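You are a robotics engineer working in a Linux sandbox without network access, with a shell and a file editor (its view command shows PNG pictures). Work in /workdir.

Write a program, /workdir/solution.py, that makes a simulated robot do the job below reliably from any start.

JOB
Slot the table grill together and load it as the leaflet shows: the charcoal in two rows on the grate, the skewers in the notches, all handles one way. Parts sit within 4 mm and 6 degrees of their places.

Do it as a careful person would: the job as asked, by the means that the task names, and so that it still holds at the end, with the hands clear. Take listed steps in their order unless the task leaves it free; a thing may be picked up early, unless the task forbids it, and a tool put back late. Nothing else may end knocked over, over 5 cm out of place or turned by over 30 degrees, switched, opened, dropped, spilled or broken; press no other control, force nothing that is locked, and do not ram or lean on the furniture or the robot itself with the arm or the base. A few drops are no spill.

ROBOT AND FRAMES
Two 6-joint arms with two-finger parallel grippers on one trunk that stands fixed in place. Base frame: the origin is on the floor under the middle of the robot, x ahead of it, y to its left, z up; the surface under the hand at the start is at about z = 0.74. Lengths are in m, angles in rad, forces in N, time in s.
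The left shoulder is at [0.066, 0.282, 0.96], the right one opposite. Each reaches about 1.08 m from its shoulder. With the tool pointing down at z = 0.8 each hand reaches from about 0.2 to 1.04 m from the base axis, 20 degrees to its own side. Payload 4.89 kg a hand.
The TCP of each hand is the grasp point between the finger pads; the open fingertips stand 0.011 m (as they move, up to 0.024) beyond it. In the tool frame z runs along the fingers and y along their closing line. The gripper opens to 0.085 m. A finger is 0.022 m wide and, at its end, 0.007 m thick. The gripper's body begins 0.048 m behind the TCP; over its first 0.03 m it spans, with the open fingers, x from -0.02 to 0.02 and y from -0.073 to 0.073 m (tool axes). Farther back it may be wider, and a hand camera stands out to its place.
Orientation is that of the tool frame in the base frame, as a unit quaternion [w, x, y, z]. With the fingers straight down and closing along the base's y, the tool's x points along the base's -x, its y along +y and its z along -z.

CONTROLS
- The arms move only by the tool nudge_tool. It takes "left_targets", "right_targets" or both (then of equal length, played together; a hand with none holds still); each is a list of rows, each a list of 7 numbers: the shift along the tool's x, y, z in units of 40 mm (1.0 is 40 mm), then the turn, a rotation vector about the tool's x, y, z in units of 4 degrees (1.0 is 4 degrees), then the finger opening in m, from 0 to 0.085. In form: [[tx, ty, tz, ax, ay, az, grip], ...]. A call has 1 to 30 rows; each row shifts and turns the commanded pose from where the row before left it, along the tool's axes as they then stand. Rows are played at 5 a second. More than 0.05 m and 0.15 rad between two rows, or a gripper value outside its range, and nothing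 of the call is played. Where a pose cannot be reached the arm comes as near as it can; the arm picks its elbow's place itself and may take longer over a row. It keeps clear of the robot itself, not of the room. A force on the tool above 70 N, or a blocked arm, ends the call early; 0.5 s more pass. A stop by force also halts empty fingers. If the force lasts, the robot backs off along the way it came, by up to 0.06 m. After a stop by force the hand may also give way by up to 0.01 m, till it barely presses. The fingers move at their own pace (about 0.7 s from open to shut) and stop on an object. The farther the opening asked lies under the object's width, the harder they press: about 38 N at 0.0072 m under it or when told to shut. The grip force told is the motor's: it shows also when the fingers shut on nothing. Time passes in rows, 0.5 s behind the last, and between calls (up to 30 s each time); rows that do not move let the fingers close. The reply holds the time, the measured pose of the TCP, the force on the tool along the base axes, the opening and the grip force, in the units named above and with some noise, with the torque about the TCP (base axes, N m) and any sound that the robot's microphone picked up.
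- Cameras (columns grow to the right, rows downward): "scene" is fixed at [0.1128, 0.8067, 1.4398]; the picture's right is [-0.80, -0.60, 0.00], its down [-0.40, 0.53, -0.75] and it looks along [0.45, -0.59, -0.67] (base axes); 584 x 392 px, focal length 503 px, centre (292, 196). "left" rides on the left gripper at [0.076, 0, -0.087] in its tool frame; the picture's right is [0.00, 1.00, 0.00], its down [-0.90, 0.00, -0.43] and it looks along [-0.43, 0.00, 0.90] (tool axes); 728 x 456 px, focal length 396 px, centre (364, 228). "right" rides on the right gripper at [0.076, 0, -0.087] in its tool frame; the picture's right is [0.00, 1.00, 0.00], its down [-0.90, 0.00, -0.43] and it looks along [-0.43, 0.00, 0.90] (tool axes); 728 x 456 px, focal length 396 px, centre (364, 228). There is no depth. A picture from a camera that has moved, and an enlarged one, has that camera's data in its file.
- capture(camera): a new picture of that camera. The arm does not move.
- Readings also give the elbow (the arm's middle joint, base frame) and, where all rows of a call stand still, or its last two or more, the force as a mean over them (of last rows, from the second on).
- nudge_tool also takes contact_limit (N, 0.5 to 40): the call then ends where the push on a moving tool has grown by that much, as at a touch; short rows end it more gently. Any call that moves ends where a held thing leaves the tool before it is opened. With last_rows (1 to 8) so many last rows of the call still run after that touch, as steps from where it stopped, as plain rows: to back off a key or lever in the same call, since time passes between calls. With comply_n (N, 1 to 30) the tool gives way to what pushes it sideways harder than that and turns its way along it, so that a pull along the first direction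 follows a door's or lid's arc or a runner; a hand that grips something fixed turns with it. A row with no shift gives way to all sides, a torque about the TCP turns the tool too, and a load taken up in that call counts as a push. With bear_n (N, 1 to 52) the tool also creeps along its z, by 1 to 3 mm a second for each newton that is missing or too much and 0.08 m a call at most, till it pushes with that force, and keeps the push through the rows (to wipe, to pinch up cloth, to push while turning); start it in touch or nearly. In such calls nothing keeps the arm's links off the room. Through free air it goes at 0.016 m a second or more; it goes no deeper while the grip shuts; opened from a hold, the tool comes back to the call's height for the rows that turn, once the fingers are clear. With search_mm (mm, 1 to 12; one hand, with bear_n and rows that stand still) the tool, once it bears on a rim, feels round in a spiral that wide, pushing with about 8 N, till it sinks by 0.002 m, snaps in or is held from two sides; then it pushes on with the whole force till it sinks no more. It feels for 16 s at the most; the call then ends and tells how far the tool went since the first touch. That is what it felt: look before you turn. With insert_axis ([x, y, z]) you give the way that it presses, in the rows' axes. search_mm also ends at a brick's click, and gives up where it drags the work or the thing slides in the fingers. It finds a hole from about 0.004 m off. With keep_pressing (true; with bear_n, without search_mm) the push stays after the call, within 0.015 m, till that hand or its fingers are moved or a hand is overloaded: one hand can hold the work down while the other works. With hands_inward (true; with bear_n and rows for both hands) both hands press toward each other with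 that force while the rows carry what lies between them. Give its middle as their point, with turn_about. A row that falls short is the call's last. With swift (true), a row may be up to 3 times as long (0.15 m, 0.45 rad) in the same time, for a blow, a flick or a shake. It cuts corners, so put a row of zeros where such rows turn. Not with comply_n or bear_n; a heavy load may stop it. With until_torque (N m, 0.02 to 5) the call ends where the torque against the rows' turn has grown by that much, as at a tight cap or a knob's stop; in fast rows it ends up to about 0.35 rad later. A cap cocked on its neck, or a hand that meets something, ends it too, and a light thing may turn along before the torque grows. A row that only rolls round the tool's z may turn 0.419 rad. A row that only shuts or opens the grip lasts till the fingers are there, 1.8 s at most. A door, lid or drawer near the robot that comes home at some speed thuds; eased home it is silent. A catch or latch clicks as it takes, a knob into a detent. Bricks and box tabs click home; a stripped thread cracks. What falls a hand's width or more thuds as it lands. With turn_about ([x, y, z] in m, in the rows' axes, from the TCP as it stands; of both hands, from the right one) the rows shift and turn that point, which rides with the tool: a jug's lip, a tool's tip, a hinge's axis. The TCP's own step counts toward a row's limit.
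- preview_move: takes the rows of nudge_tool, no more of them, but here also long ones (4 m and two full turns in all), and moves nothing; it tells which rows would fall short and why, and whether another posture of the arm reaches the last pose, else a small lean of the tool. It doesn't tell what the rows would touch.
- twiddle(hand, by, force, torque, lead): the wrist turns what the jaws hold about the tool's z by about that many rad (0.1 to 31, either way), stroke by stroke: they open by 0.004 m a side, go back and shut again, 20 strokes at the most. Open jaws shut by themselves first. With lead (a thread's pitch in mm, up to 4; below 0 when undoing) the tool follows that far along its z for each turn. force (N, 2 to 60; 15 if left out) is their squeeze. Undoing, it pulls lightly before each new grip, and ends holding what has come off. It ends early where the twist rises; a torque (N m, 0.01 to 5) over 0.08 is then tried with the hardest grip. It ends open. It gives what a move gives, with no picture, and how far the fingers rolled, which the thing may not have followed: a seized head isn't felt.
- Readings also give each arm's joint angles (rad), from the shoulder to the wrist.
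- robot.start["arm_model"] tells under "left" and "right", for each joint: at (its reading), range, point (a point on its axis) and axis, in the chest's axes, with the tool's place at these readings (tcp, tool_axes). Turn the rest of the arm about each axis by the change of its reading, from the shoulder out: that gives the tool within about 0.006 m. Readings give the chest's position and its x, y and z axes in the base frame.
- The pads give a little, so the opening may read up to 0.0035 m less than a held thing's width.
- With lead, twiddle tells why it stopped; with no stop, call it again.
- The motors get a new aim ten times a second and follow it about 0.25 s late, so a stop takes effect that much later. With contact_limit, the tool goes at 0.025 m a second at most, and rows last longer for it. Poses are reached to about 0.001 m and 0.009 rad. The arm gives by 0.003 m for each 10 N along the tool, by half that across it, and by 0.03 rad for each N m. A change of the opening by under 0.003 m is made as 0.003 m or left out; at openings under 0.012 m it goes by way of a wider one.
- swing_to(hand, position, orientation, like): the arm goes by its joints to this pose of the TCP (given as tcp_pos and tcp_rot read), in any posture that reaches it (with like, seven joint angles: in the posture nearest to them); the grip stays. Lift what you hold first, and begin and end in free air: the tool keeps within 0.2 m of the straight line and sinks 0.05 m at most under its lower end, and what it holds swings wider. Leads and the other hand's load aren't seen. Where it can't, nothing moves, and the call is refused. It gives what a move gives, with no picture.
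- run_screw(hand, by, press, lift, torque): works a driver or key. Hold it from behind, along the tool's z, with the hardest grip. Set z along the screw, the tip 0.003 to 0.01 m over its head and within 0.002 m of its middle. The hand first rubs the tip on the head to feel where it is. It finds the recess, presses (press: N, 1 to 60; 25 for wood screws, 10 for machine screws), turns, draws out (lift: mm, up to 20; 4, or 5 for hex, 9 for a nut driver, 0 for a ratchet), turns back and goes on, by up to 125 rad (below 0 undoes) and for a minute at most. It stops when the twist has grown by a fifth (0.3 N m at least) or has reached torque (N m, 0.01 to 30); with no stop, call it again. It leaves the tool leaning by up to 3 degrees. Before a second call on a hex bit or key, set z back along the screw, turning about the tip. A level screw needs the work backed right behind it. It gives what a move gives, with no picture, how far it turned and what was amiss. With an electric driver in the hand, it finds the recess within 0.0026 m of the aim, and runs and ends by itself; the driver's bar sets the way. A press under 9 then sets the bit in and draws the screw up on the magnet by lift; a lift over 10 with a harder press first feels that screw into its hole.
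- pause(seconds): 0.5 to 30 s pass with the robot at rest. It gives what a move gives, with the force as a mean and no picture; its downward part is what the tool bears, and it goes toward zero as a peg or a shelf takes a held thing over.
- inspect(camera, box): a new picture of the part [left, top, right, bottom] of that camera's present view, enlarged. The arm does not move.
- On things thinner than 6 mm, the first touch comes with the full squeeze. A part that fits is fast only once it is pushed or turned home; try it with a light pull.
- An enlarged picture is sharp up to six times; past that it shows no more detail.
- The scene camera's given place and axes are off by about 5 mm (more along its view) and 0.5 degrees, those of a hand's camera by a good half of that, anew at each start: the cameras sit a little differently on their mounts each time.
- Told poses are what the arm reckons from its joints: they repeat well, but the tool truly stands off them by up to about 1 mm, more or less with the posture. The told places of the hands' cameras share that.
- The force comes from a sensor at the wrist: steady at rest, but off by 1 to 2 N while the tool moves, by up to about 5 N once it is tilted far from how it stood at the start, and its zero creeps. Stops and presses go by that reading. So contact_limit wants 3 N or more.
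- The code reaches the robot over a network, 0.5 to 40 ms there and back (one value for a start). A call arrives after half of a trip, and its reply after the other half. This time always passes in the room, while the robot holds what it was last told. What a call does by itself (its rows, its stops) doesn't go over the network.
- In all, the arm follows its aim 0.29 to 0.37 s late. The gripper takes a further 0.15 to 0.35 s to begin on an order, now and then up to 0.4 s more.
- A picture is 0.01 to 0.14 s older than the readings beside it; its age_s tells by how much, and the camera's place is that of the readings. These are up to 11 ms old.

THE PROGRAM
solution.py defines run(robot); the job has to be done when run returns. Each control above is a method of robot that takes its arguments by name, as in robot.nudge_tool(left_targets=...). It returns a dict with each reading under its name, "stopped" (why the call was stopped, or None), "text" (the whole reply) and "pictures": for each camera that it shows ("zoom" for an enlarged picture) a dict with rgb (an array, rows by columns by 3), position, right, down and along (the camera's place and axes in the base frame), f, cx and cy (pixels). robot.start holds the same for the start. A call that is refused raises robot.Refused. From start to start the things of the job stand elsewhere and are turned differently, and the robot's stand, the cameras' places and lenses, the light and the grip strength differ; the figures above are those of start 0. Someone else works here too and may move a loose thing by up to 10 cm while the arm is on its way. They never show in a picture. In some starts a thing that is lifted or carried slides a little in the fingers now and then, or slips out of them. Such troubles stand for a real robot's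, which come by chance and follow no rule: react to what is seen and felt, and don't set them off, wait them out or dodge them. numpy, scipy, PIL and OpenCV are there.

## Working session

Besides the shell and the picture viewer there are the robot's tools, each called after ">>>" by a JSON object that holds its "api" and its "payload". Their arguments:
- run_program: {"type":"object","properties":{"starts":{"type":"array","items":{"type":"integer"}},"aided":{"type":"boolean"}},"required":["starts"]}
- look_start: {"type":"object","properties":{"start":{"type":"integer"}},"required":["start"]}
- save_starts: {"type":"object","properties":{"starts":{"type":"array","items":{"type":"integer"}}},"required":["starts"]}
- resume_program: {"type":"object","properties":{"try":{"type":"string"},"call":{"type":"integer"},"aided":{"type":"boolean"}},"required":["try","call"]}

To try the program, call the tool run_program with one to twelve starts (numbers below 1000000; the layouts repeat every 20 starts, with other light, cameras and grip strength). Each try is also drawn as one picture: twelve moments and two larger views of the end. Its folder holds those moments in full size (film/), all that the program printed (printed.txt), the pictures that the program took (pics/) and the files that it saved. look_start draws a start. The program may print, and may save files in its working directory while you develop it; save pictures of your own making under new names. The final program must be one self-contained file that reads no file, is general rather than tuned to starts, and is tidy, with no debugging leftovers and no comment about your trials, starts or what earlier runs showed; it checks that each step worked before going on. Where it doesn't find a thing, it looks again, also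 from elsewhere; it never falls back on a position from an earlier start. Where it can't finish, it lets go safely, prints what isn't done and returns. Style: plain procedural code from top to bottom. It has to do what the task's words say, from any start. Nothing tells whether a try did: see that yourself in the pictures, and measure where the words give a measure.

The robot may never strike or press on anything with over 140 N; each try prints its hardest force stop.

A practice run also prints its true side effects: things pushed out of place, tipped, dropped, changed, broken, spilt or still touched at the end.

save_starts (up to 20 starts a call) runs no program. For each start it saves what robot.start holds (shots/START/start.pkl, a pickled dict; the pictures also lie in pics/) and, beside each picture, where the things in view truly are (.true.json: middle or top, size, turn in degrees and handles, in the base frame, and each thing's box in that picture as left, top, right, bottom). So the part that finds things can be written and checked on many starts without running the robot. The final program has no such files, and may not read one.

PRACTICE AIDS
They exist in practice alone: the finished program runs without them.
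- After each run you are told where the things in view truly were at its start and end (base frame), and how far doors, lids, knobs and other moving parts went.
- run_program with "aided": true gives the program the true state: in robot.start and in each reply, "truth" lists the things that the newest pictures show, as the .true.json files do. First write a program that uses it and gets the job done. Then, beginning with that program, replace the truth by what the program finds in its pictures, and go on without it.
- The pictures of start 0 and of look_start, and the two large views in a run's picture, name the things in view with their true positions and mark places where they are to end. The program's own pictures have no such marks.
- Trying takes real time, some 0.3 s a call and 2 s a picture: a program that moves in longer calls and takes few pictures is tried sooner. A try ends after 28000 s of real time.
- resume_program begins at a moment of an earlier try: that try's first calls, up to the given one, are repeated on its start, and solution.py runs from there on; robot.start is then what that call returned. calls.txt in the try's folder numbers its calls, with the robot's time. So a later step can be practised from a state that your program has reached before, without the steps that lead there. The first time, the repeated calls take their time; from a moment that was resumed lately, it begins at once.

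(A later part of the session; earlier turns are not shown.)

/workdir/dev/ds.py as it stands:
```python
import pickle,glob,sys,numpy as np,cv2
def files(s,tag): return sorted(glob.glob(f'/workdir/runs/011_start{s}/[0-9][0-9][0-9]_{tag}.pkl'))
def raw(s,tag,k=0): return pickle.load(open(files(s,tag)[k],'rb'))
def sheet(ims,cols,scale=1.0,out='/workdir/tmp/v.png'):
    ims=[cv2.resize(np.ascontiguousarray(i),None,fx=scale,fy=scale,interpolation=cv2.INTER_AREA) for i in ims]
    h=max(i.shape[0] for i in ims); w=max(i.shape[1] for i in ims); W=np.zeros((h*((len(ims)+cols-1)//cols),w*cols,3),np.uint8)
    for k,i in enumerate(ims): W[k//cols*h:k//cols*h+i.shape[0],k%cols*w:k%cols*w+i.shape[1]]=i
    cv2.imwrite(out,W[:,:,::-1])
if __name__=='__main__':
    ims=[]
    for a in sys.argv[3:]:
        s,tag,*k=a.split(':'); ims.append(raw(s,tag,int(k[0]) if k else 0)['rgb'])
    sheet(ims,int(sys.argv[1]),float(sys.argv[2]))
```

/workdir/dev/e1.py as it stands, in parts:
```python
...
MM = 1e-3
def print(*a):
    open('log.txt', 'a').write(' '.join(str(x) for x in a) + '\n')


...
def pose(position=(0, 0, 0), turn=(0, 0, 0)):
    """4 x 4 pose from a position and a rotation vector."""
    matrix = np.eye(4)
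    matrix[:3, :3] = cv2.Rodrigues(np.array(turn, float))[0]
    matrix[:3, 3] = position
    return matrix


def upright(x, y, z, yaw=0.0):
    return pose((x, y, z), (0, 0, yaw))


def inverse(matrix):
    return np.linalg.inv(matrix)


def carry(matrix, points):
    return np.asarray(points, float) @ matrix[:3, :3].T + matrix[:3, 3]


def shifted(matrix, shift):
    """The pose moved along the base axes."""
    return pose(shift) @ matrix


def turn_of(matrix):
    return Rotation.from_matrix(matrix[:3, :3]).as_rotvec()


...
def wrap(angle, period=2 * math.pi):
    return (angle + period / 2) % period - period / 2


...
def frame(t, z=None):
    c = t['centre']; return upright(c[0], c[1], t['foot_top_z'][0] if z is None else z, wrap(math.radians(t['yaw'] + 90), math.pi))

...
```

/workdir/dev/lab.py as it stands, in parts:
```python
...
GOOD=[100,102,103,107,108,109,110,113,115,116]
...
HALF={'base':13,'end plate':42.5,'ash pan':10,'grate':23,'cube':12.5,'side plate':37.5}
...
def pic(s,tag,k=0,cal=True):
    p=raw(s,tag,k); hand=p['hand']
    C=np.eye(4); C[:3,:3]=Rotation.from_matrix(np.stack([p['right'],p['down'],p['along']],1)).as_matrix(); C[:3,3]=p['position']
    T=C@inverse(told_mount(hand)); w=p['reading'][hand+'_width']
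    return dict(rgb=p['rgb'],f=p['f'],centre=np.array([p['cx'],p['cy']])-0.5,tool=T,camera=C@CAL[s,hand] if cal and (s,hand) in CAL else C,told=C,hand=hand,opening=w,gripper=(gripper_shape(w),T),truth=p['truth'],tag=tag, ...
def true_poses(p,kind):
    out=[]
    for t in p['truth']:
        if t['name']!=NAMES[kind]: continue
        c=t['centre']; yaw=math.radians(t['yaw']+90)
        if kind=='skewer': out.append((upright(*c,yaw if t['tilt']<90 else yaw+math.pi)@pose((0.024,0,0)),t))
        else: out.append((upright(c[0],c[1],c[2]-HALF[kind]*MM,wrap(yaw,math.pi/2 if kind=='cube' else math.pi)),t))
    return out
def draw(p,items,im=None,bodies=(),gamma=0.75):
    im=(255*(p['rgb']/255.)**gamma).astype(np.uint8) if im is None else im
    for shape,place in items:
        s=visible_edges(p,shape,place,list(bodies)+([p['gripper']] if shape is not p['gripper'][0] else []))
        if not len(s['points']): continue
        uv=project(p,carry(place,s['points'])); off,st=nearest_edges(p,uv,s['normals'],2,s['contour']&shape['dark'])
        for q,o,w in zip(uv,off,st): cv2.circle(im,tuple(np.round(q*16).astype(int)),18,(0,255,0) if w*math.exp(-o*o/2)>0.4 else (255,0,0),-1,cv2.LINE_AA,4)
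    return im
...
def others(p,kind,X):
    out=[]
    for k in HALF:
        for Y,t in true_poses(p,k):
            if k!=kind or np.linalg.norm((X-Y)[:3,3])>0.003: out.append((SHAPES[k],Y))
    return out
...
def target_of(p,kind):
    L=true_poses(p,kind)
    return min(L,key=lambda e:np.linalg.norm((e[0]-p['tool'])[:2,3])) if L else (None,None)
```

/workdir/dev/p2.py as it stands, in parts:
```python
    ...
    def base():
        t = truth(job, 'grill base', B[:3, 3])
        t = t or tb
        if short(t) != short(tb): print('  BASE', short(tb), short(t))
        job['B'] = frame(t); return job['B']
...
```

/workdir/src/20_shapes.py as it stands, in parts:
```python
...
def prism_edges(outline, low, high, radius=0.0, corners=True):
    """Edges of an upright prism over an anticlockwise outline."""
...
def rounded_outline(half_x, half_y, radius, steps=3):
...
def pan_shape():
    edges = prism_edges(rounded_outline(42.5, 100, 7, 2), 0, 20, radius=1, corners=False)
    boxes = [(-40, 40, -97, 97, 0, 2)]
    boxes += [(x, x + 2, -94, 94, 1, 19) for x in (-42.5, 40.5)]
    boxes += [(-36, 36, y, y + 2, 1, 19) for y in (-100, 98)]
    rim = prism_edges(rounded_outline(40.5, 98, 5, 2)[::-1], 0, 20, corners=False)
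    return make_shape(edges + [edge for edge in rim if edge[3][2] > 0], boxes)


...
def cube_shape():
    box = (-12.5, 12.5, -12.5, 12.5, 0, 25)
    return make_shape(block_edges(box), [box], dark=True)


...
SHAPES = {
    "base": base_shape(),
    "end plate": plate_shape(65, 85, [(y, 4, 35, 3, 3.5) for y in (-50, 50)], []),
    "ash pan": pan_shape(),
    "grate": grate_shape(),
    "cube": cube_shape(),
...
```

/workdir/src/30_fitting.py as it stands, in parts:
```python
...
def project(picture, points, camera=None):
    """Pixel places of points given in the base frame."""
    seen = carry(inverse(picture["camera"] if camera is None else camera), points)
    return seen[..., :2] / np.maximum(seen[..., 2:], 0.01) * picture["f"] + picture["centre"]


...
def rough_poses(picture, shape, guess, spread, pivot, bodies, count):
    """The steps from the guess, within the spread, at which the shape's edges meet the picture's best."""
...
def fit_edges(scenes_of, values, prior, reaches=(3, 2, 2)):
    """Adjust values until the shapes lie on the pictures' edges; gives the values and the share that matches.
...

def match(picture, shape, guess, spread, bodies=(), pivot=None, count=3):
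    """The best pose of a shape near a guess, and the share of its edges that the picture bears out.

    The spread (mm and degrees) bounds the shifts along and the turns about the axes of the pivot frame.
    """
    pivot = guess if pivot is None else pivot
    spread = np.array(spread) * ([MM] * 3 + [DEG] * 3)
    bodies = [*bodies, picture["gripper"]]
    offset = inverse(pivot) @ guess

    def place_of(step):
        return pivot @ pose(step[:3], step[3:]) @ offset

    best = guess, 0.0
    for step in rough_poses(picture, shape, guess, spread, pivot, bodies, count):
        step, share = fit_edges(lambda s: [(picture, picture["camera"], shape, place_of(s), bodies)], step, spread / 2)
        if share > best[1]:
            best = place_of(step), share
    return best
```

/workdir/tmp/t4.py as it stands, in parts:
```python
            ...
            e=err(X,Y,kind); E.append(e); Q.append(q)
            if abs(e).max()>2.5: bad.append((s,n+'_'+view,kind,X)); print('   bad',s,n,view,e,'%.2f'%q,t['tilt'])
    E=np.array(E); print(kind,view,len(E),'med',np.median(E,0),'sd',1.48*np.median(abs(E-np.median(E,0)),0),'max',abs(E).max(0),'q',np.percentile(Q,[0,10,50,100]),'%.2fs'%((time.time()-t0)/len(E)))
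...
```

View /workdir/tmp/v.png

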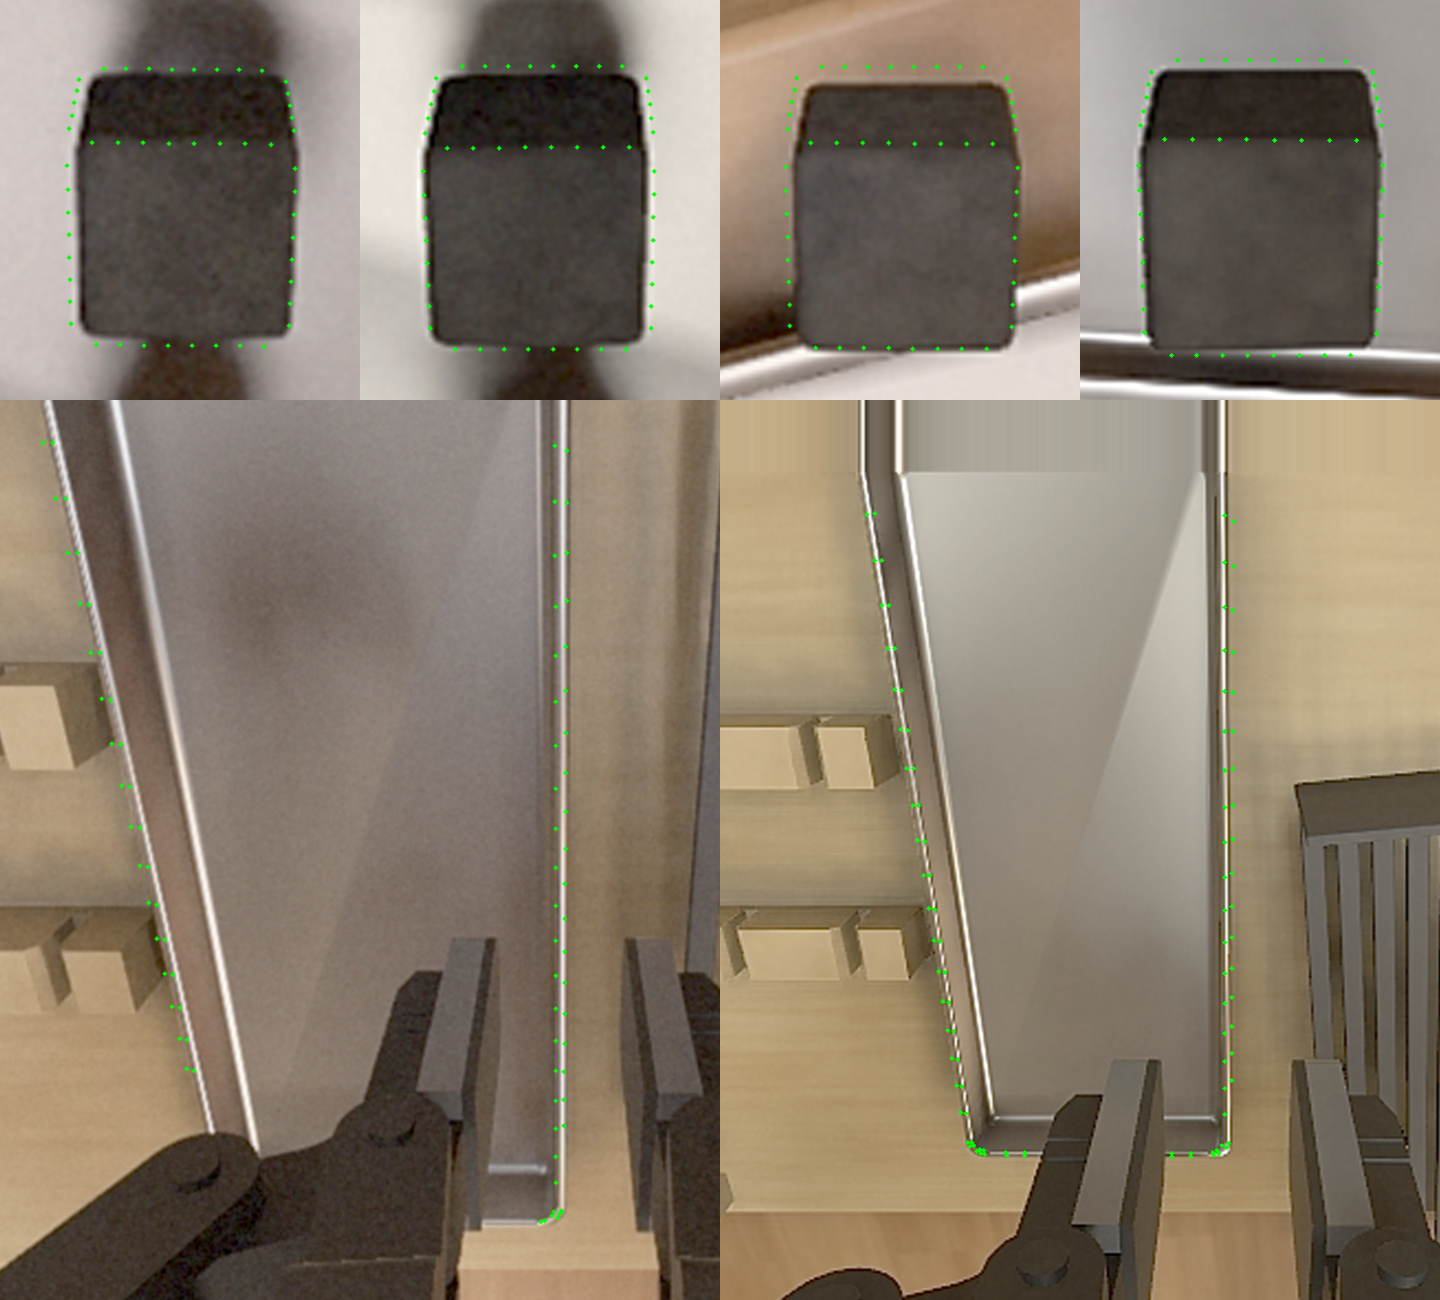

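```bash
cd /workdir; python - <<'E'
p='src/20_shapes.py'; s=open(p).read()
s=s.replace("box = (-12.5, 12.5, -12.5, 12.5, 0, 25)","box = (-12, 12, -12, 12, 0.6, 24.7)")
s=s.replace("prism_edges(rounded_outline(42.5, 100, 7, 2), 0, 20, radius=1, corners=False)","prism_edges(rounded_outline(42.2, 99.7, 6, 1), 0, 19.8, radius=1, corners=False)")
s=s.replace("rim = prism_edges(rounded_outline(40.5, 98, 5, 2)[::-1], 0, 20, corners=False)","rim = prism_edges(rounded_outline(40.5, 98, 5, 1)[::-1], 0, 19.3, corners=False)")
s=s.replace("boxes += [(x, x + 2, -94, 94, 1, 19) for x in (-42.5, 40.5)]","boxes += [(x, x + 1.6, -94, 94, 1, 19) for x in (-42.1, 40.5)]")
s=s.replace("boxes += [(-36, 36, y, y + 2, 1, 19) for y in (-100, 98)]","boxes += [(-36, 36, y, y + 1.6, 1, 19) for y in (-99.6, 98)]")
open(p,'w').write(s)
E
sed -i "s/; print('   bad',s,n,view,e,'%.2f'%q,t\['tilt'\])//" tmp/t4.py; python tmp/t4.py cube 'ash pan'; grep -h ' w ' runs/011_start1{00,02,03}/log.txt | cut -c1-70 | grep -v 'cube[1-7]' ; grep -h LOST runs/011*/log.txt | cut -c1-150
cat > tmp/t6.py <<'E'
exec(open('/workdir/dev/lab.py').read())
ims=[]
for kind,names in (('end plate',['end0','end1']),('side plate',['side0','side1']),('ash pan',['pan']),('grate',['grate']),('cube',['cube0','cube5']),('skewer',['skewer'])):
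  if len(sys.argv)>1 and kind not in sys.argv[1:]: continue
  for view in ('lifted','over'):
    E=[];Q=[];S=[]
    for s in GOOD:
        for n in names:
            if not files(s,n+'_over'): continue
            k=-1; p=pic(s,n+'_'+view,-1); g=pic(s,n+'_near',-1)
            Y0,t0=target_of(g,kind); Y,t=target_of(p,kind)
            if Y is None: continue
            Y0=match(g,SHAPES[kind],Y0,(3,3,0,0,0,2),others(g,kind,Y0))[0]
            H=inverse(shifted(g['tool'],(0,0,-0.055)))@Y0
            piv=p['tool']@pose((0,0,0.012))
            X,q=match(p,SHAPES[kind],p['tool']@H,(4,1,8,1,8,1),pivot=piv)
            st=inverse(piv)@X@inverse(p['tool']@H)@piv
            c=carry(X,(-0.024,0,0) if kind=='skewer' else (0,0,HALF[kind]*MM))
            e=p['tool'][:3,:3].T@(c-t['centre'])/MM; E.append(e); Q.append(q); S.append(np.r_[st[:3,3]/MM,turn_of(st)/DEG])
            if abs(e).max()>2.5 or t['tilt']>0 and kind!='cube': print('  ',s,n,view,'err',e,'step',S[-1][[0,2,4]],'tilt',t['tilt'],'%.2f'%q)
    E=np.array(E); print(kind,view,len(E),'med',np.median(E,0),'sd',1.48*np.median(abs(E-np.median(E,0)),0),'pitch med/sd %.2f %.2f'%(np.median(np.array(S)[:,4]),np.std(np.array(S)[:,4])),'q',np.percentile(Q,[0,50,100]))
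E
python tmp/t6.py | head -70
```

```text
ash pan far 10 med [ 0.07  1.39 -2.05  0.19] sd [0.35 1.01 0.34 0.1 ] max [0.74 2.62 2.51 0.59] q [0.84 0.86 0.89 0.91] 0.12s
ash pan near 10 med [ 0.27  3.18 -1.91  0.24] sd [0.73 2.21 1.41 0.24] max [1.16 5.26 3.47 0.73] q [0.77 0.79 0.81 0.89] 0.13s
cube far 80 med [-0.24  0.07  0.66  0.09] sd [0.54 0.4  1.01 0.76] max [1.31 1.68 2.42 1.89] q [0.77 0.87 0.92 0.96] 0.09s
cube near 80 med [-0.19  0.09  0.57 -0.08] sd [0.49 0.38 0.71 0.67] max [1.31 1.67 2.55 1.49] q [0.74 0.79 0.83 0.88] 0.10s
end0 w 2.8 dz -0.0 ([-0.9, -112.1, 53.0], -177.0, 0) T 129
end1 w 2.8 dz 6.7 ([0.9, 112.1, 53.0], -177.0, 0) T 173
pan w 2.8 dz 0.0 ([-1.1, -0.9, 20.0], -87.0, 0) T 204
grate w 71.9 dz 2.0 ([-0.1, -1.0, 37.0], -87.0, 0) T 234
cube0 w 24.8 dz 0.0 ([17.6, -65.0, 48.0], -87.0, 0) T 265
side0 w 2.8 dz 0.0 ([50.0, -0.6, 67.0], -87.0, 0) T 493
side1 w 2.8 dz 0.3 ([-51.1, -0.3, 67.0], -87.0, 0) T 528
skewer w 13.3 dz -0.1 ([-24.3, 90.4, 95.0], -87.0, 0) T 570
end0 w 2.8 dz -0.2 ([0.0, -110.0, 53.0], 180.0, 3) T 124
end1 w 2.8 dz 0.1 ([0.0, 112.0, 53.0], -180.0, 0) T 170
pan w 2.8 dz -0.3 ([0.0, 0.0, 20.0], -90.0, 0) T 204
grate w 72.0 dz 1.9 ([0.0, 0.0, 37.0], -90.0, 0) T 233
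cube0 w 24.8 dz 0.3 ([19.0, -65.0, 48.0], 90.0, 0) T 264
side0 w 2.8 dz 0.2 ([51.0, 0.0, 67.0], -90.0, 0) T 494
side1 w 2.8 dz 0.1 ([-50.0, 0.0, 67.0], -90.0, 0) T 529
skewer w 13.1 dz -0.6 ([-24.0, 90.0, 95.0], -90.0, 0) T 573
end0 w 2.9 dz 14.5 ([2.2, -112.6, 59.0], -175.0, 6) T 134
end1 w 2.9 dz 6.1 ([4.8, 112.0, 59.0], -175.0, 6) T 195
pan w 2.9 dz 0.0 ([-1.0, 0.1, 20.0], -85.0, 0) T 229
grate w 72.0 dz 2.2 ([0.0, 0.0, 37.0], 95.0, 0) T 260
cube0 w 25.2 dz 0.3 ([17.2, -66.8, 48.0], 5.0, 0) T 291
side0 w 2.9 dz 11.2 ([51.2, -0.5, 78.0], -85.0, 6) T 528
side1 w 2.9 dz 16.7 ([-48.2, 0.2, 69.0], -85.0, 6) T 582
skewer w 12.7 dz -1.7 ([-23.3, 89.4, 99.0], -85.0, 6) T 622
notched side plate LOST at lift ([0.713, 0.292, 0.789], -88.0, 0) -> ([0.713, 0.289, 0.789], -88.0, 0) 0.0
charcoal cube LOST at lift ([0.569, -0.012, 0.756], 37.0, 0) -> ([0.569, -0.012, 0.756], 37.0, 0) 0.0
charcoal cube LOST at lift ([0.569, -0.012, 0.756], 37.0, 0) -> ([0.569, -0.012, 0.756], 37.0, 0) 0.0
charcoal cube LOST at lift ([0.576, 0.108, 0.756], -89.0, 0) -> ([0.576, 0.108, 0.756], -89.0, 0) 0.0
charcoal cube LOST at lift ([0.576, 0.108, 0.756], -89.0, 0) -> ([0.576, 0.108, 0.756], -89.0, 0) 0.0
charcoal cube LOST at lift ([0.575, 0.052, 0.756], -93.0, 0) -> ([0.575, 0.052, 0.756], -93.0, 0) 0.0
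charcoal cube LOST at lift ([0.575, 0.052, 0.756], -93.0, 0) -> ([0.575, 0.052, 0.756], -93.0, 0) 0.0
charcoal cube LOST at lift ([0.637, 0.107, 0.756], -96.0, 0) -> ([0.637, 0.107, 0.756], -96.0, 0) 0.0
charcoal cube LOST at lift ([0.637, 0.107, 0.756], -96.0, 0) -> ([0.637, 0.107, 0.756], -96.0, 0) 0.0
charcoal cube LOST at lift ([0.625, 0.052, 0.756], -87.0, 0) -> ([0.625, 0.052, 0.756], -87.0, 0) 0.0
charcoal cube LOST at lift ([0.625, 0.052, 0.756], -87.0, 0) -> ([0.625, 0.052, 0.756], -87.0, 0) 0.0
charcoal cube LOST at lift ([0.625, -0.004, 0.756], -91.0, 0) -> ([0.625, -0.004, 0.756], -91.0, 0) 0.0
charcoal cube LOST at lift ([0.625, -0.004, 0.756], -91.0, 0) -> ([0.625, -0.004, 0.756], -91.0, 0) 0.0
fire grate LOST over
charcoal cube LOST at lift ([0.474, -0.048, 0.756], -86.0, 0) -> ([0.434, 0.033, 0.756], -84.0, 0) 0.0
notched side plate LOST at lift ([0.759, 0.286, 0.789], -95.0, 0) -> ([0.758, 0.286, 0.79], -95.0, 0) 0.0
green end plate LOST at lift ([0.648, 0.285, 0.794], -90.0, 0) -> ([0.646, 0.285, 0.794], -90.0, 3) 0.0
charcoal cube LOST at lift ([0.474, -0.048, 0.756], -86.0, 0) -> ([0.433, -0.005, 0.756], -86.0, 0) 0.0
   102 end1 lifted err [0.28 0.14 1.27] step [-1.01  0.13 -0.17] tilt 1 0.82
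   108 end1 lifted err [-0.09  0.09 -0.37] step [ 1.1   0.73 -0.  ] tilt 1 0.87
   110 end0 lifted err [ 0.21  0.12 -0.06] step [ 1.01 -0.81 -0.85] tilt 1 0.82
   115 end1 lifted err [ 0.04 -0.39  3.22] step [-1.09  2.95 -0.2 ] tilt 1 0.79
   116 end1 lifted err [-1.14 -0.09  2.36] step [ 0.32  1.81 -0.36] tilt 1 0.85
end plate lifted 20 med [-0.07  0.1   0.56] sd [0.32 0.27 0.61] pitch med/sd -0.19 0.42 q [0.79 0.87 0.91]
   100 end1 over err [ -0.1    0.78 -11.68] step [-2.4  -4.92  1.91] tilt 0 0.76
   103 end0 over err [ 3.8   0.81 -7.28] step [ 3.68  1.69 -2.47] tilt 1 0.78
   113 end1 over err [-0.48  0.18  0.14] step [ 0.56  6.   -0.22] tilt 1 0.84
   116 end0 over err [-1.02 -0.41  0.58] step [ 1.36  0.18 -0.44] tilt 1 0.85
end plate over 20 med [-0.11  0.24  0.28] sd [1.21 0.69 0.71] pitch med/sd 0.33 1.22 q [0.71 0.79 0.87]
   100 side0 lifted err [0.41 0.77 0.33] step [ 0.04 -0.09 -0.22] tilt 1 0.86
   107 side1 lifted err [-0.3  -0.22  0.31] step [ 0.42 -0.89  0.38] tilt 1 0.81
   108 side0 lifted err [ 0.19 -0.16  0.56] step [ 0.26 -0.68  0.11] tilt 1 0.83
   108 side1 lifted err [ 0.14  0.58 -0.08] step [-0.08 -1.06  0.02] tilt 1 0.86
   113 side0 lifted err [-0.13  0.07 -0.15] step [ 0.24 -1.65  0.81] tilt 1 0.87
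side plate lifted 20 med [-0.01 -0.15  0.04] sd [0.43 0.4  0.53] pitch med/sd 0.08 0.31 q [0.73 0.86 0.89]
   100 side1 over err [-0.78  1.36 -0.5 ] step [ 1.3  -0.95 -0.19] tilt 1 0.87
   102 side1 over err [0.79 0.03 0.07] step [-0.41  0.49 -0.35] tilt 1 0.89
   116 side0 over err [-0.34 -1.25  0.52] step [-0.93 -1.12 -0.27] tilt 1 0.88
   116 side1 over err [-0.68 -1.08  4.17] step [-0.22  4.01 -0.42] tilt 0 0.85
side plate over 20 med [ 0.13 -0.06  0.08] sd [0.47 0.42 0.29] pitch med/sd -0.15 0.31 q [0.76 0.87 0.93]
   100 pan lifted err [-1.43  1.29  0.61] step [0.13 0.89 0.41] tilt 1 0.71
   102 pan lifted err [0.29 1.12 1.28] step [0.   1.83 1.17] tilt 1 0.75
   107 pan lifted err [-0.74 -0.12  1.17] step [ 0.08 -0.14 -0.51] tilt 1 0.74
   108 pan lifted err [-1.5  -0.6   2.58] step [-0.01  2.22  0.21] tilt 1 0.78
   109 pan lifted err [-0.8   0.75  1.13] step [-0.    3.12  0.06] tilt 1 0.74
   110 pan lifted err [ 1.04 -0.01  0.89] step [ 0.    1.37 -0.33] tilt 1 0.86
   115 pan lifted err [ 0.75 -0.73  0.88] step [-0.03  1.45  0.27] tilt 1 0.74
   116 pan lifted err [ 0.39 -1.31  2.18] step [-0.08  2.39  0.69] tilt 1 0.75
ash pan lifted 9 med [-0.74 -0.01  1.17] sd [1.27 1.06 0.42] pitch med/sd 0.21 0.51 q [0.71 0.75 0.86]
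   100 pan over err [-1.7   1.5  -0.53] step [ 0.07  0.35 -0.67] tilt 1 0.76
   103 pan over err [-0.66 -0.17  1.6 ] step [ 0.03  1.2  -0.42] tilt 1 0.78
   107 pan over err [-1.73 -0.41  1.59] step [-0.01  1.01 -0.75] tilt 1 0.72
   108 pan over err [-1.08 -0.33  1.19] step [-0.02  1.77 -0.21] tilt 1 0.82
   109 pan over err [-0.75 -0.07  0.35] step [-0.02  2.53  0.55] tilt 1 0.80
   110 pan over err [ 0.93 -1.2   2.22] step [-0.02  2.58 -0.75] tilt 1 0.84
   115 pan over err [ 0.54 -0.34  1.4 ] step [ 0.    1.47 -0.06] tilt 1 0.68
ash pan over 9 med [-0.66 -0.33  1.4 ] sd [1.56 0.39 0.31] pitch med/sd -0.21 0.54 q [0.68 0.78 0.88]
   107 grate lifted err [  -1.05   -3.17 -100.61] step [-0.26  0.22 -0.35] tilt 0 0.30
   109 grate lifted err [ 1.31 -0.36  0.49] step [-0.02  0.07 -0.42] tilt 1 0.82
   113 grate lifted err [-0.14 -0.05  0.3 ] step [0.01 0.7  2.24] tilt 2 0.82
   115 grate lifted err [-0.33 -0.17  1.07] step [-0.07  0.92 -2.25] tilt 3 0.70
grate lifted 10 med [-0.24 -0.11  0.4 ] sd [1.03 0.16 0.64] pitch med/sd -0.27 1.05 q [0.3  0.81 0.82]
   100 grate over err [-0.89  0.14  0.31] step [-0.   -0.6   0.15] tilt 1 0.81
   107 grate over err [ 276.88 -219.18  -25.49] step [-0.06  7.45 -2.66] tilt 0 0.18
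   113 grate over err [ 0.31 -0.08 -0.35] step [0.   0.15 2.34] tilt 2 0.66
   115 grate over err [-0.12  0.25  0.58] step [-0.07  0.93 -2.31] tilt 2 0.63
grate over 10 med [ 0.28  0.   -0.14] sd [0.89 0.47 0.55] pitch med/sd -0.22 1.30 q [0.18 0.78 0.81]
cube lifted 20 med [ 0.03 -0.02  0.39] sd [0.35 0.55 0.29] pitch med/sd -2.61 0.43 q [0.8  0.9  0.94]
cube over 20 med [ 0.08 -0.07  0.12] sd [0.64 0.27 0.42] pitch med/sd -2.03 1.56 q [0.78 0.84 0.92]
   100 skewer lifted err [-2.04 -0.37  2.63] step [-1.69  1.5   0.85] tilt 1 0.71
   102 skewer lifted err [-0.1  -1.68  3.09] step [-0.77  1.04  2.2 ] tilt 0 0.71
   107 skewer lifted err [-1.78 -0.06  1.62] step [-2.09  1.31 -0.9 ] tilt 1 0.76
   109 skewer lifted err [-1.67 -0.39  2.52] step [-0.96  1.71 -0.03] tilt 0 0.73
   110 skewer lifted err [-1.26  0.36  2.56] step [-0.4   0.3   0.37] tilt 0 0.72
   115 skewer lifted err [-0.4  -0.22  2.58] step [-1.15  0.62  2.11] tilt 0 0.70
   116 skewer lifted err [-0.96 -0.41  2.93] step [0.32 0.42 1.03] tilt 0 0.71
skewer lifted 9 med [-1.49 -0.22  2.56] sd [0.43 0.28 0.54] pitch med/sd 0.45 1.00 q [0.63 0.71 0.76]
   100 skewer over err [-2.45  0.66  2.42] step [-1.93  2.02 -0.21] tilt 1 0.75
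   110 skewer over err [-41.65  74.84 -56.46] step [-3.34 -6.75  2.68] tilt 94 0.36
   113 skewer over err [2.22 0.94 1.21] step [ 2.05 -3.56 -4.13] tilt 9 0.58
   116 skewer over err [-3.29 -0.32 -7.23] step [-1.98 -6.27 -1.67] tilt 0 0.49
skewer over 9 med [-2.08  0.37  1.28] sd [0.97 0.84 0.6 ] pitch med/sd -0.65 1.67 q [0.36 0.63 0.77]
```

```bash
cd /workdir
cat > tmp/t7.py <<'E'
exec(open('/workdir/dev/lab.py').read())
R={}
def add(name,p,P):
    uv=project(p,P); ok=(uv>5).all(1)&(uv[:,0]<720)&(uv[:,1]<265)
    if not ok.any(): return
    im=cv2.GaussianBlur(p['rgb'],(0,0),1.5).astype(float)+10; c=im[uv[ok,1].astype(int),uv[ok,0].astype(int)]
    ref=np.percentile(im[:270,:,0],70)
    R.setdefault(name,[]).append(np.c_[np.log(c[:,0]/c[:,1]),np.log(c[:,1]/c[:,2]),c[:,0]/ref,c[:,0]])
rng=np.random.default_rng(0)
for s in GOOD:
    for tag,n in (('survey',10),('end0_front',1),('platter',2),('cube2_far',1),('cube6_far',1)):
      for k in range(n):
        if not files(s,tag): continue
        p=pic(s,tag,k); u=lambda *a: rng.uniform(-1,1,(20,3))*np.array(a)*MM
        if tag=='survey':
            for X,t in true_poses(p,'base'): add('base',p,carry(X,u(60,95,0)+(0,0,0.01))); add('table',p,carry(X,u(20,10,0)+(0,0.5*np.sign(p['tool'][1,3]),0)));add('table2',p,carry(X,u(60,3,0)+(0,0.145,0)))
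            for X,t in true_poses(p,'grate'): add('grate',p,carry(X,u(30,80,0)+(0,0,0.022)))
            for X,t in true_poses(p,'ash pan'): add('pan',p,carry(X,u(30,80,0)+(0,0,0.002)))
        for X,t in true_poses(p,'cube'): add('cube',p,carry(X,u(7,7,0)+(0,0,0.025)))
        if tag in('end0_front','survey'):
            for X,t in true_poses(p,'end plate'): add('green',p,carry(X,u(0,40,15)+(0,0,0.062)))
        for X,t in true_poses(p,'skewer'): add('meat',p,carry(X,u(28,5,0))); add('handle',p,carry(X,u(15,2,0)+(-0.1,0,0)))
for k,v in R.items():
    v=np.vstack(v); print(k,len(v),*[np.percentile(v[:,i],[2,15,50,85,98]) for i in range(4)])
E
python tmp/t7.py
```

```text
cube 6827 [0.   0.04 0.08 0.12 0.17] [0.   0.02 0.07 0.12 0.19] [0.23 0.28 0.34 0.39 0.47] [33. 42. 54. 63. 79.]
handle 1372 [0.2  0.24 0.27 0.3  0.34] [0.27 0.32 0.36 0.4  0.46] [0.82 0.96 1.11 1.26 1.63] [106.   132.   175.   205.35 232.  ]
table 664 [0.23 0.3  0.36 0.42 0.64] [0.16 0.31 0.41 0.48 0.52] [0.62 0.81 0.93 1.01 1.11] [ 97.26 126.45 152.   171.   188.  ]
meat 1030 [0.35 0.47 0.55 0.62 0.69] [0.05 0.1  0.15 0.2  0.25] [0.67 0.83 0.99 1.13 1.29] [ 92.58 119.   153.   191.   221.  ]
base 721 [0.   0.03 0.06 0.09 0.12] [-0.05 -0.03  0.01  0.04  0.07] [0.35 0.41 0.46 0.51 0.55] [ 56.  65.  77.  88. 105.]
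table2 695 [0.23 0.26 0.3  0.35 0.39] [0.25 0.3  0.34 0.39 0.42] [0.69 0.8  0.93 1.04 1.11] [118.   132.   154.   181.   216.24]
grate 447 [0.05 0.09 0.13 0.17 0.21] [0.   0.05 0.12 0.2  0.27] [0.29 0.39 0.48 0.55 0.64] [ 43.92  61.9   77.    93.   113.  ]
pan 624 [0.   0.02 0.13 0.2  0.25] [-0.01  0.03  0.12  0.22  0.28] [0.54 0.62 0.96 1.41 1.66] [ 86.46 100.   167.   249.   265.  ]
green 1015 [-0.24 -0.18 -0.04  0.06  0.13] [0.24 0.29 0.34 0.4  0.44] [0.28 0.31 0.44 0.6  0.7 ] [ 45.28  55.    78.   106.   133.72]
```

```bash
cd /workdir; python - <<'E'
p='src/30_fitting.py'; s=open(p).read()
i=s.index('def match(')
s=s[:i]+'''def match(pictures, shape, guess, spread, bodies=(), pivot=None, count=3):
    """The best pose of a shape near a guess, and the share of its edges that the pictures bear out.

    The spread (mm and degrees) bounds the shifts along and the turns about the axes of the pivot frame.
    """
    pivot = guess if pivot is None else pivot
    spread = np.array(spread) * ([MM] * 3 + [DEG] * 3)
    offset = inverse(pivot) @ guess

    def place_of(step):
        return pivot @ pose(step[:3], step[3:]) @ offset

    def scenes_of(step):
        return [(view, view["camera"], shape, place_of(step), [*bodies, view["gripper"]]) for view in pictures]

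    best = guess, 0.0
    for step in rough_poses(pictures[0], shape, guess, spread, pivot, [*bodies, pictures[0]["gripper"]], count):
        step, share = fit_edges(scenes_of, step, spread / 2)
        if share > best[1]:
            best = place_of(step), share
    return best
'''
open(p,'w').write(s)
E
cat > src/40_finding.py <<'E'


# ---------------------------------------------------------------- spotting parts in a picture

TABLE = 0.74
CELL = 2 * MM
GRID = np.stack(np.meshgrid(np.arange(0.2, 1.1, CELL), np.arange(-0.8, 0.8, CELL), indexing="ij"), -1)

# How a part is spotted: its colour, the least and greatest half width and the half length of such a patch,
# the heights of the patch and of the part's frame over the table, the spread of the search round it,
# and the share of edges that has to match.
LOOKS = {
    "base": dict(colour="dark", width=(50, 90), length=200, patch=10, foot=0, spread=(40, 60, 0, 0, 0, 12), share=0.45),
    "end plate": dict(colour="green", width=(5, 70), length=100, patch=60, foot=11.5, spread=(60, 25, 1, 0, 0, 15), share=0.6),
    "ash pan": dict(foot=8, share=0.6),
    "grate": dict(colour="dark", width=(20, 50), length=130, patch=30, foot=6, spread=(25, 40, 3, 0, 0, 12), share=0.5),
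    "cube": dict(colour="dark", width=(8, 30), length=20, patch=17, foot=3, spread=(12, 12, 4, 0, 0, 45), share=0.65),
    "side plate": dict(foot=11.5, share=0.55),
    "skewer": dict(colour="red", width=(6, 20), length=45, patch=20, foot=16, spread=(15, 6, 7, 0, 5, 8), share=0.55),
}


def colour_mask(picture, colour):
    """The pixels of this colour, in the part of the picture above the fingers."""
    red, green, blue = np.moveaxis(cv2.GaussianBlur(picture["rgb"], (0, 0), 1.5) + 10.0, 2, 0)
    warm, yellow = np.log(red / green), np.log(green / blue)
    fingers = int(project(picture, carry(picture["gripper"][1], (0.011, 0, 0.024)))[1]) - 6
    if colour == "dark":
        mask = (red < 0.6 * np.percentile(red[:fingers], 75)) & (warm < 0.24) & (yellow < 0.28) & (warm - yellow > -0.17)
    elif colour == "green":
        mask = (warm < 0.08) & (warm - yellow < -0.22)
    else:
        mask = (warm > 0.33) & (warm - yellow > 0.2)
    mask[fingers:] = False
    return mask.astype(np.uint8)


def patches(picture, look):
    """Middles and headings of the patches that have a part's colour and width, seen from above."""
    cells = np.concatenate([GRID, np.full_like(GRID[..., :1], TABLE + look["patch"] * MM)], -1)
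    top = cv2.remap(colour_mask(picture, look["colour"]), project(picture, cells).astype(np.float32), None,
                    cv2.INTER_NEAREST)
    top = cv2.morphologyEx(top, cv2.MORPH_CLOSE, np.ones((3, 3)))
    least, most = np.array(look["width"]) * MM / CELL
    too_wide = cv2.distanceTransform(top, cv2.DIST_L2, 5) > most
    if too_wide.any():
        top[cv2.distanceTransform(np.uint8(~too_wide), cv2.DIST_L2, 5) < most + 2] = 0
    depth = cv2.distanceTransform(top, cv2.DIST_L2, 5)
    count, labels = cv2.connectedComponents(np.uint8(depth > least / 2))
    found = []
    for label in range(1, count):
        points, room = GRID[labels == label], depth[labels == label]
        while len(room) and room.max() >= least:
            middle = peak = points[room.argmax()]
            for _ in range(3):
                near = np.linalg.norm(points - middle, axis=1) < look["length"] * MM
                middle = points[near].mean(0)
            (xx, xy), (_, yy) = (points[near] - middle).T @ (points[near] - middle)
            found.append((middle, 0.5 * math.atan2(2 * xy, xx - yy)))
            left = ~near & (np.linalg.norm(points - peak, axis=1) > least * CELL)
            points, room = points[left], room[left]
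    return found


def spot(picture, kind, bodies=()):
    """Poses and shares of the parts of a kind that show by their colour."""
    look, found = LOOKS[kind], []
    for middle, heading in patches(picture, look):
        yaws = (heading, heading + math.pi) if kind == "skewer" else (wrap(heading + math.pi / 2, math.pi),)
        guesses = [upright(*middle, TABLE + look["foot"] * MM, yaw) for yaw in yaws]
        found.append(max((match([picture], SHAPES[kind], guess, look["spread"], bodies) for guess in guesses),
                         key=lambda fit: fit[1]))
    return found
E
cat > tmp/t8.py <<'E'
exec(open('/workdir/dev/lab.py').read())
kind=sys.argv[1]; Tq=[];Fq=[];miss=0;ims=[];t0=time.time();n=0
for s in GOOD:
    P=[pic(s,'survey',k) for k in range(10)]; T=[]
    for p in P:
        for X,t in true_poses(p,kind):
            if all(np.linalg.norm((X-Y)[:3,3])>0.004 for Y in T): T.append(X)
    best=[0]*len(T); F=[]
    for k,p in enumerate(P):
        n+=1
        for X,q in spot(p,kind):
            d=[np.linalg.norm((X-Y)[:2,3]) for Y in T]
            if d and min(d)<0.008: i=np.argmin(d); best[i]=max(best[i],q)
            else:
                F.append((q,X,k))
    F.sort(key=lambda f:-f[0]); G=[]
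    for q,X,k in F:
        if all(np.linalg.norm((X-Y)[:2,3])>0.015 for _,Y,_ in G): G.append((q,X,k))
    print(s,np.array(best),'other',np.array([g[0] for g in G[:9]]))
    for q,X,k in G:
        if q>LOOKS[kind]['share']-0.05 and kind!='skewer':
            c=project(P[k],X[:3,3]); im=cv2.getRectSubPix(draw(P[k],[(SHAPES[kind],X)]),(240,160),tuple(c)); cv2.putText(im,'%d %d %.2f'%(s,k,q),(2,14),0,.5,(255,255,0)); ims.append(im)
print('%.2fs'%((time.time()-t0)/n))
if ims: sheet(ims[:30],6)
E
for k in base grate 'end plate' skewer cube; do echo $k; python tmp/t8.py "$k"; done
```

```text
base
100 [0.68] other []
102 [0.69] other []
103 [0.67] other [0.23]
107 [0.69] other [0.2]
108 [0.69] other []
109 [0.68] other [0.31 0.26]
110 [0.73] other [0.33 0.23]
113 [0.71] other [0.33 0.32]
115 [0.64] other [0.17]
116 [0.66] other [0.33 0.26]
0.09s
grate
100 [0.88] other [0.62 0.32 0.29 0.27]
102 [0.81] other [0.3  0.22 0.17]
103 [0.84] other [0.34 0.34 0.26 0.22 0.21 0.16 0.15]
107 [0.7] other [0.24 0.16 0.16]
108 [0.77] other [0.28 0.22 0.16 0.13]
109 [0.9] other [0.3  0.23 0.21 0.18 0.17]
110 [0.81] other [0.21 0.2  0.18 0.15]
113 [0.78] other [0.26 0.25 0.21 0.19 0.18 0.18 0.17 0.17 0.16]
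115 [0.56] other [0.56 0.27 0.23 0.14 0.1 ]
116 [0.89] other [0.27 0.26 0.25 0.2  0.2 ]
0.12s
end plate
100 [0.   0.85] other [0.78]
102 [0.85 0.  ] other [0.6]
103 [0.84 0.87] other [0.38]
107 [0.   0.81] other [0.27]
108 [0.88 0.  ] other []
109 [0.88 0.93] other []
110 [0.   0.89] other []
113 [0.   0.91] other []
115 [0.  0.8] other [0.27]
116 [0.86 0.91] other []
0.06s
skewer
100 [0.82] other [0.86 0.84 0.81 0.81 0.8  0.52 0.51 0.49 0.47]
102 [0.88] other [0.87 0.86 0.8  0.8  0.79 0.47 0.46 0.44 0.43]
103 [0.84] other [0.86 0.85 0.85 0.84 0.83 0.58 0.55 0.54 0.53]
107 [0.82] other [0.77 0.76 0.75 0.73 0.6  0.59 0.47 0.43 0.4 ]
108 [0.84] other [0.86 0.86 0.86 0.85 0.66 0.65 0.52 0.52 0.49]
109 [0.81] other [0.9  0.83 0.81 0.79 0.78 0.52 0.52 0.48 0.47]
110 [0.85] other [0.84 0.82 0.81 0.81 0.8  0.51 0.49 0.46 0.44]
113 [0.89 0.88] other [0.88 0.87 0.87 0.84 0.55 0.51 0.48 0.48 0.47]
115 [0.8] other [0.83 0.82 0.8  0.79 0.77 0.53 0.5  0.5  0.49]
116 [0.88] other [0.87 0.84 0.84 0.84 0.75 0.62 0.56 0.5  0.49]
0.36s
cube
100 [0.88 0.94 0.94 0.97 0.86 0.92 0.9  0.89] other [0.63 0.6  0.57 0.57 0.56 0.55 0.55 0.55 0.52]
102 [0.93 0.92 0.95 0.93 0.92 0.96 0.93 0.86] other [0.82 0.78 0.76 0.69 0.6  0.58 0.57 0.56 0.56]
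103 [0.95 0.94 0.94 0.94 0.97 0.95 0.94 0.94] other [0.73 0.61 0.61 0.61 0.6  0.58 0.58 0.56 0.56]
107 [0.9  0.9  0.87 0.92 0.88 0.89 0.88 0.92] other [0.65 0.64 0.57 0.56 0.53 0.51 0.48 0.48 0.47]
108 [0.96 0.94 0.91 0.93 0.91 0.94 0.92 0.97] other [0.73 0.66 0.64 0.62 0.61 0.6  0.59 0.59 0.56]
109 [0.92 0.96 0.94 0.93 0.95 0.93 0.94 0.94] other [0.69 0.66 0.65 0.64 0.64 0.62 0.58 0.57 0.56]
110 [0.97 0.92 0.95 0.93 0.94 0.94 0.96 0.95] other [0.76 0.69 0.65 0.64 0.64 0.63 0.62 0.61 0.61]
113 [0.96 0.96 0.95 0.86 0.89 0.96 0.93 0.94] other [0.92 0.83 0.76 0.75 0.7  0.64 0.63 0.63 0.61]
115 [0.94 0.91 0.91 0.88 0.94 0.92 0.88 0.89] other [0.71 0.66 0.62 0.59 0.59 0.57 0.56 0.54 0.54]
116 [0.96 0.94 0.93 0.91 0.94 0.93 0.91 0.95] other [0.65 0.61 0.6  0.59 0.58 0.56 0.55 0.53 0.53]
0.44s
```

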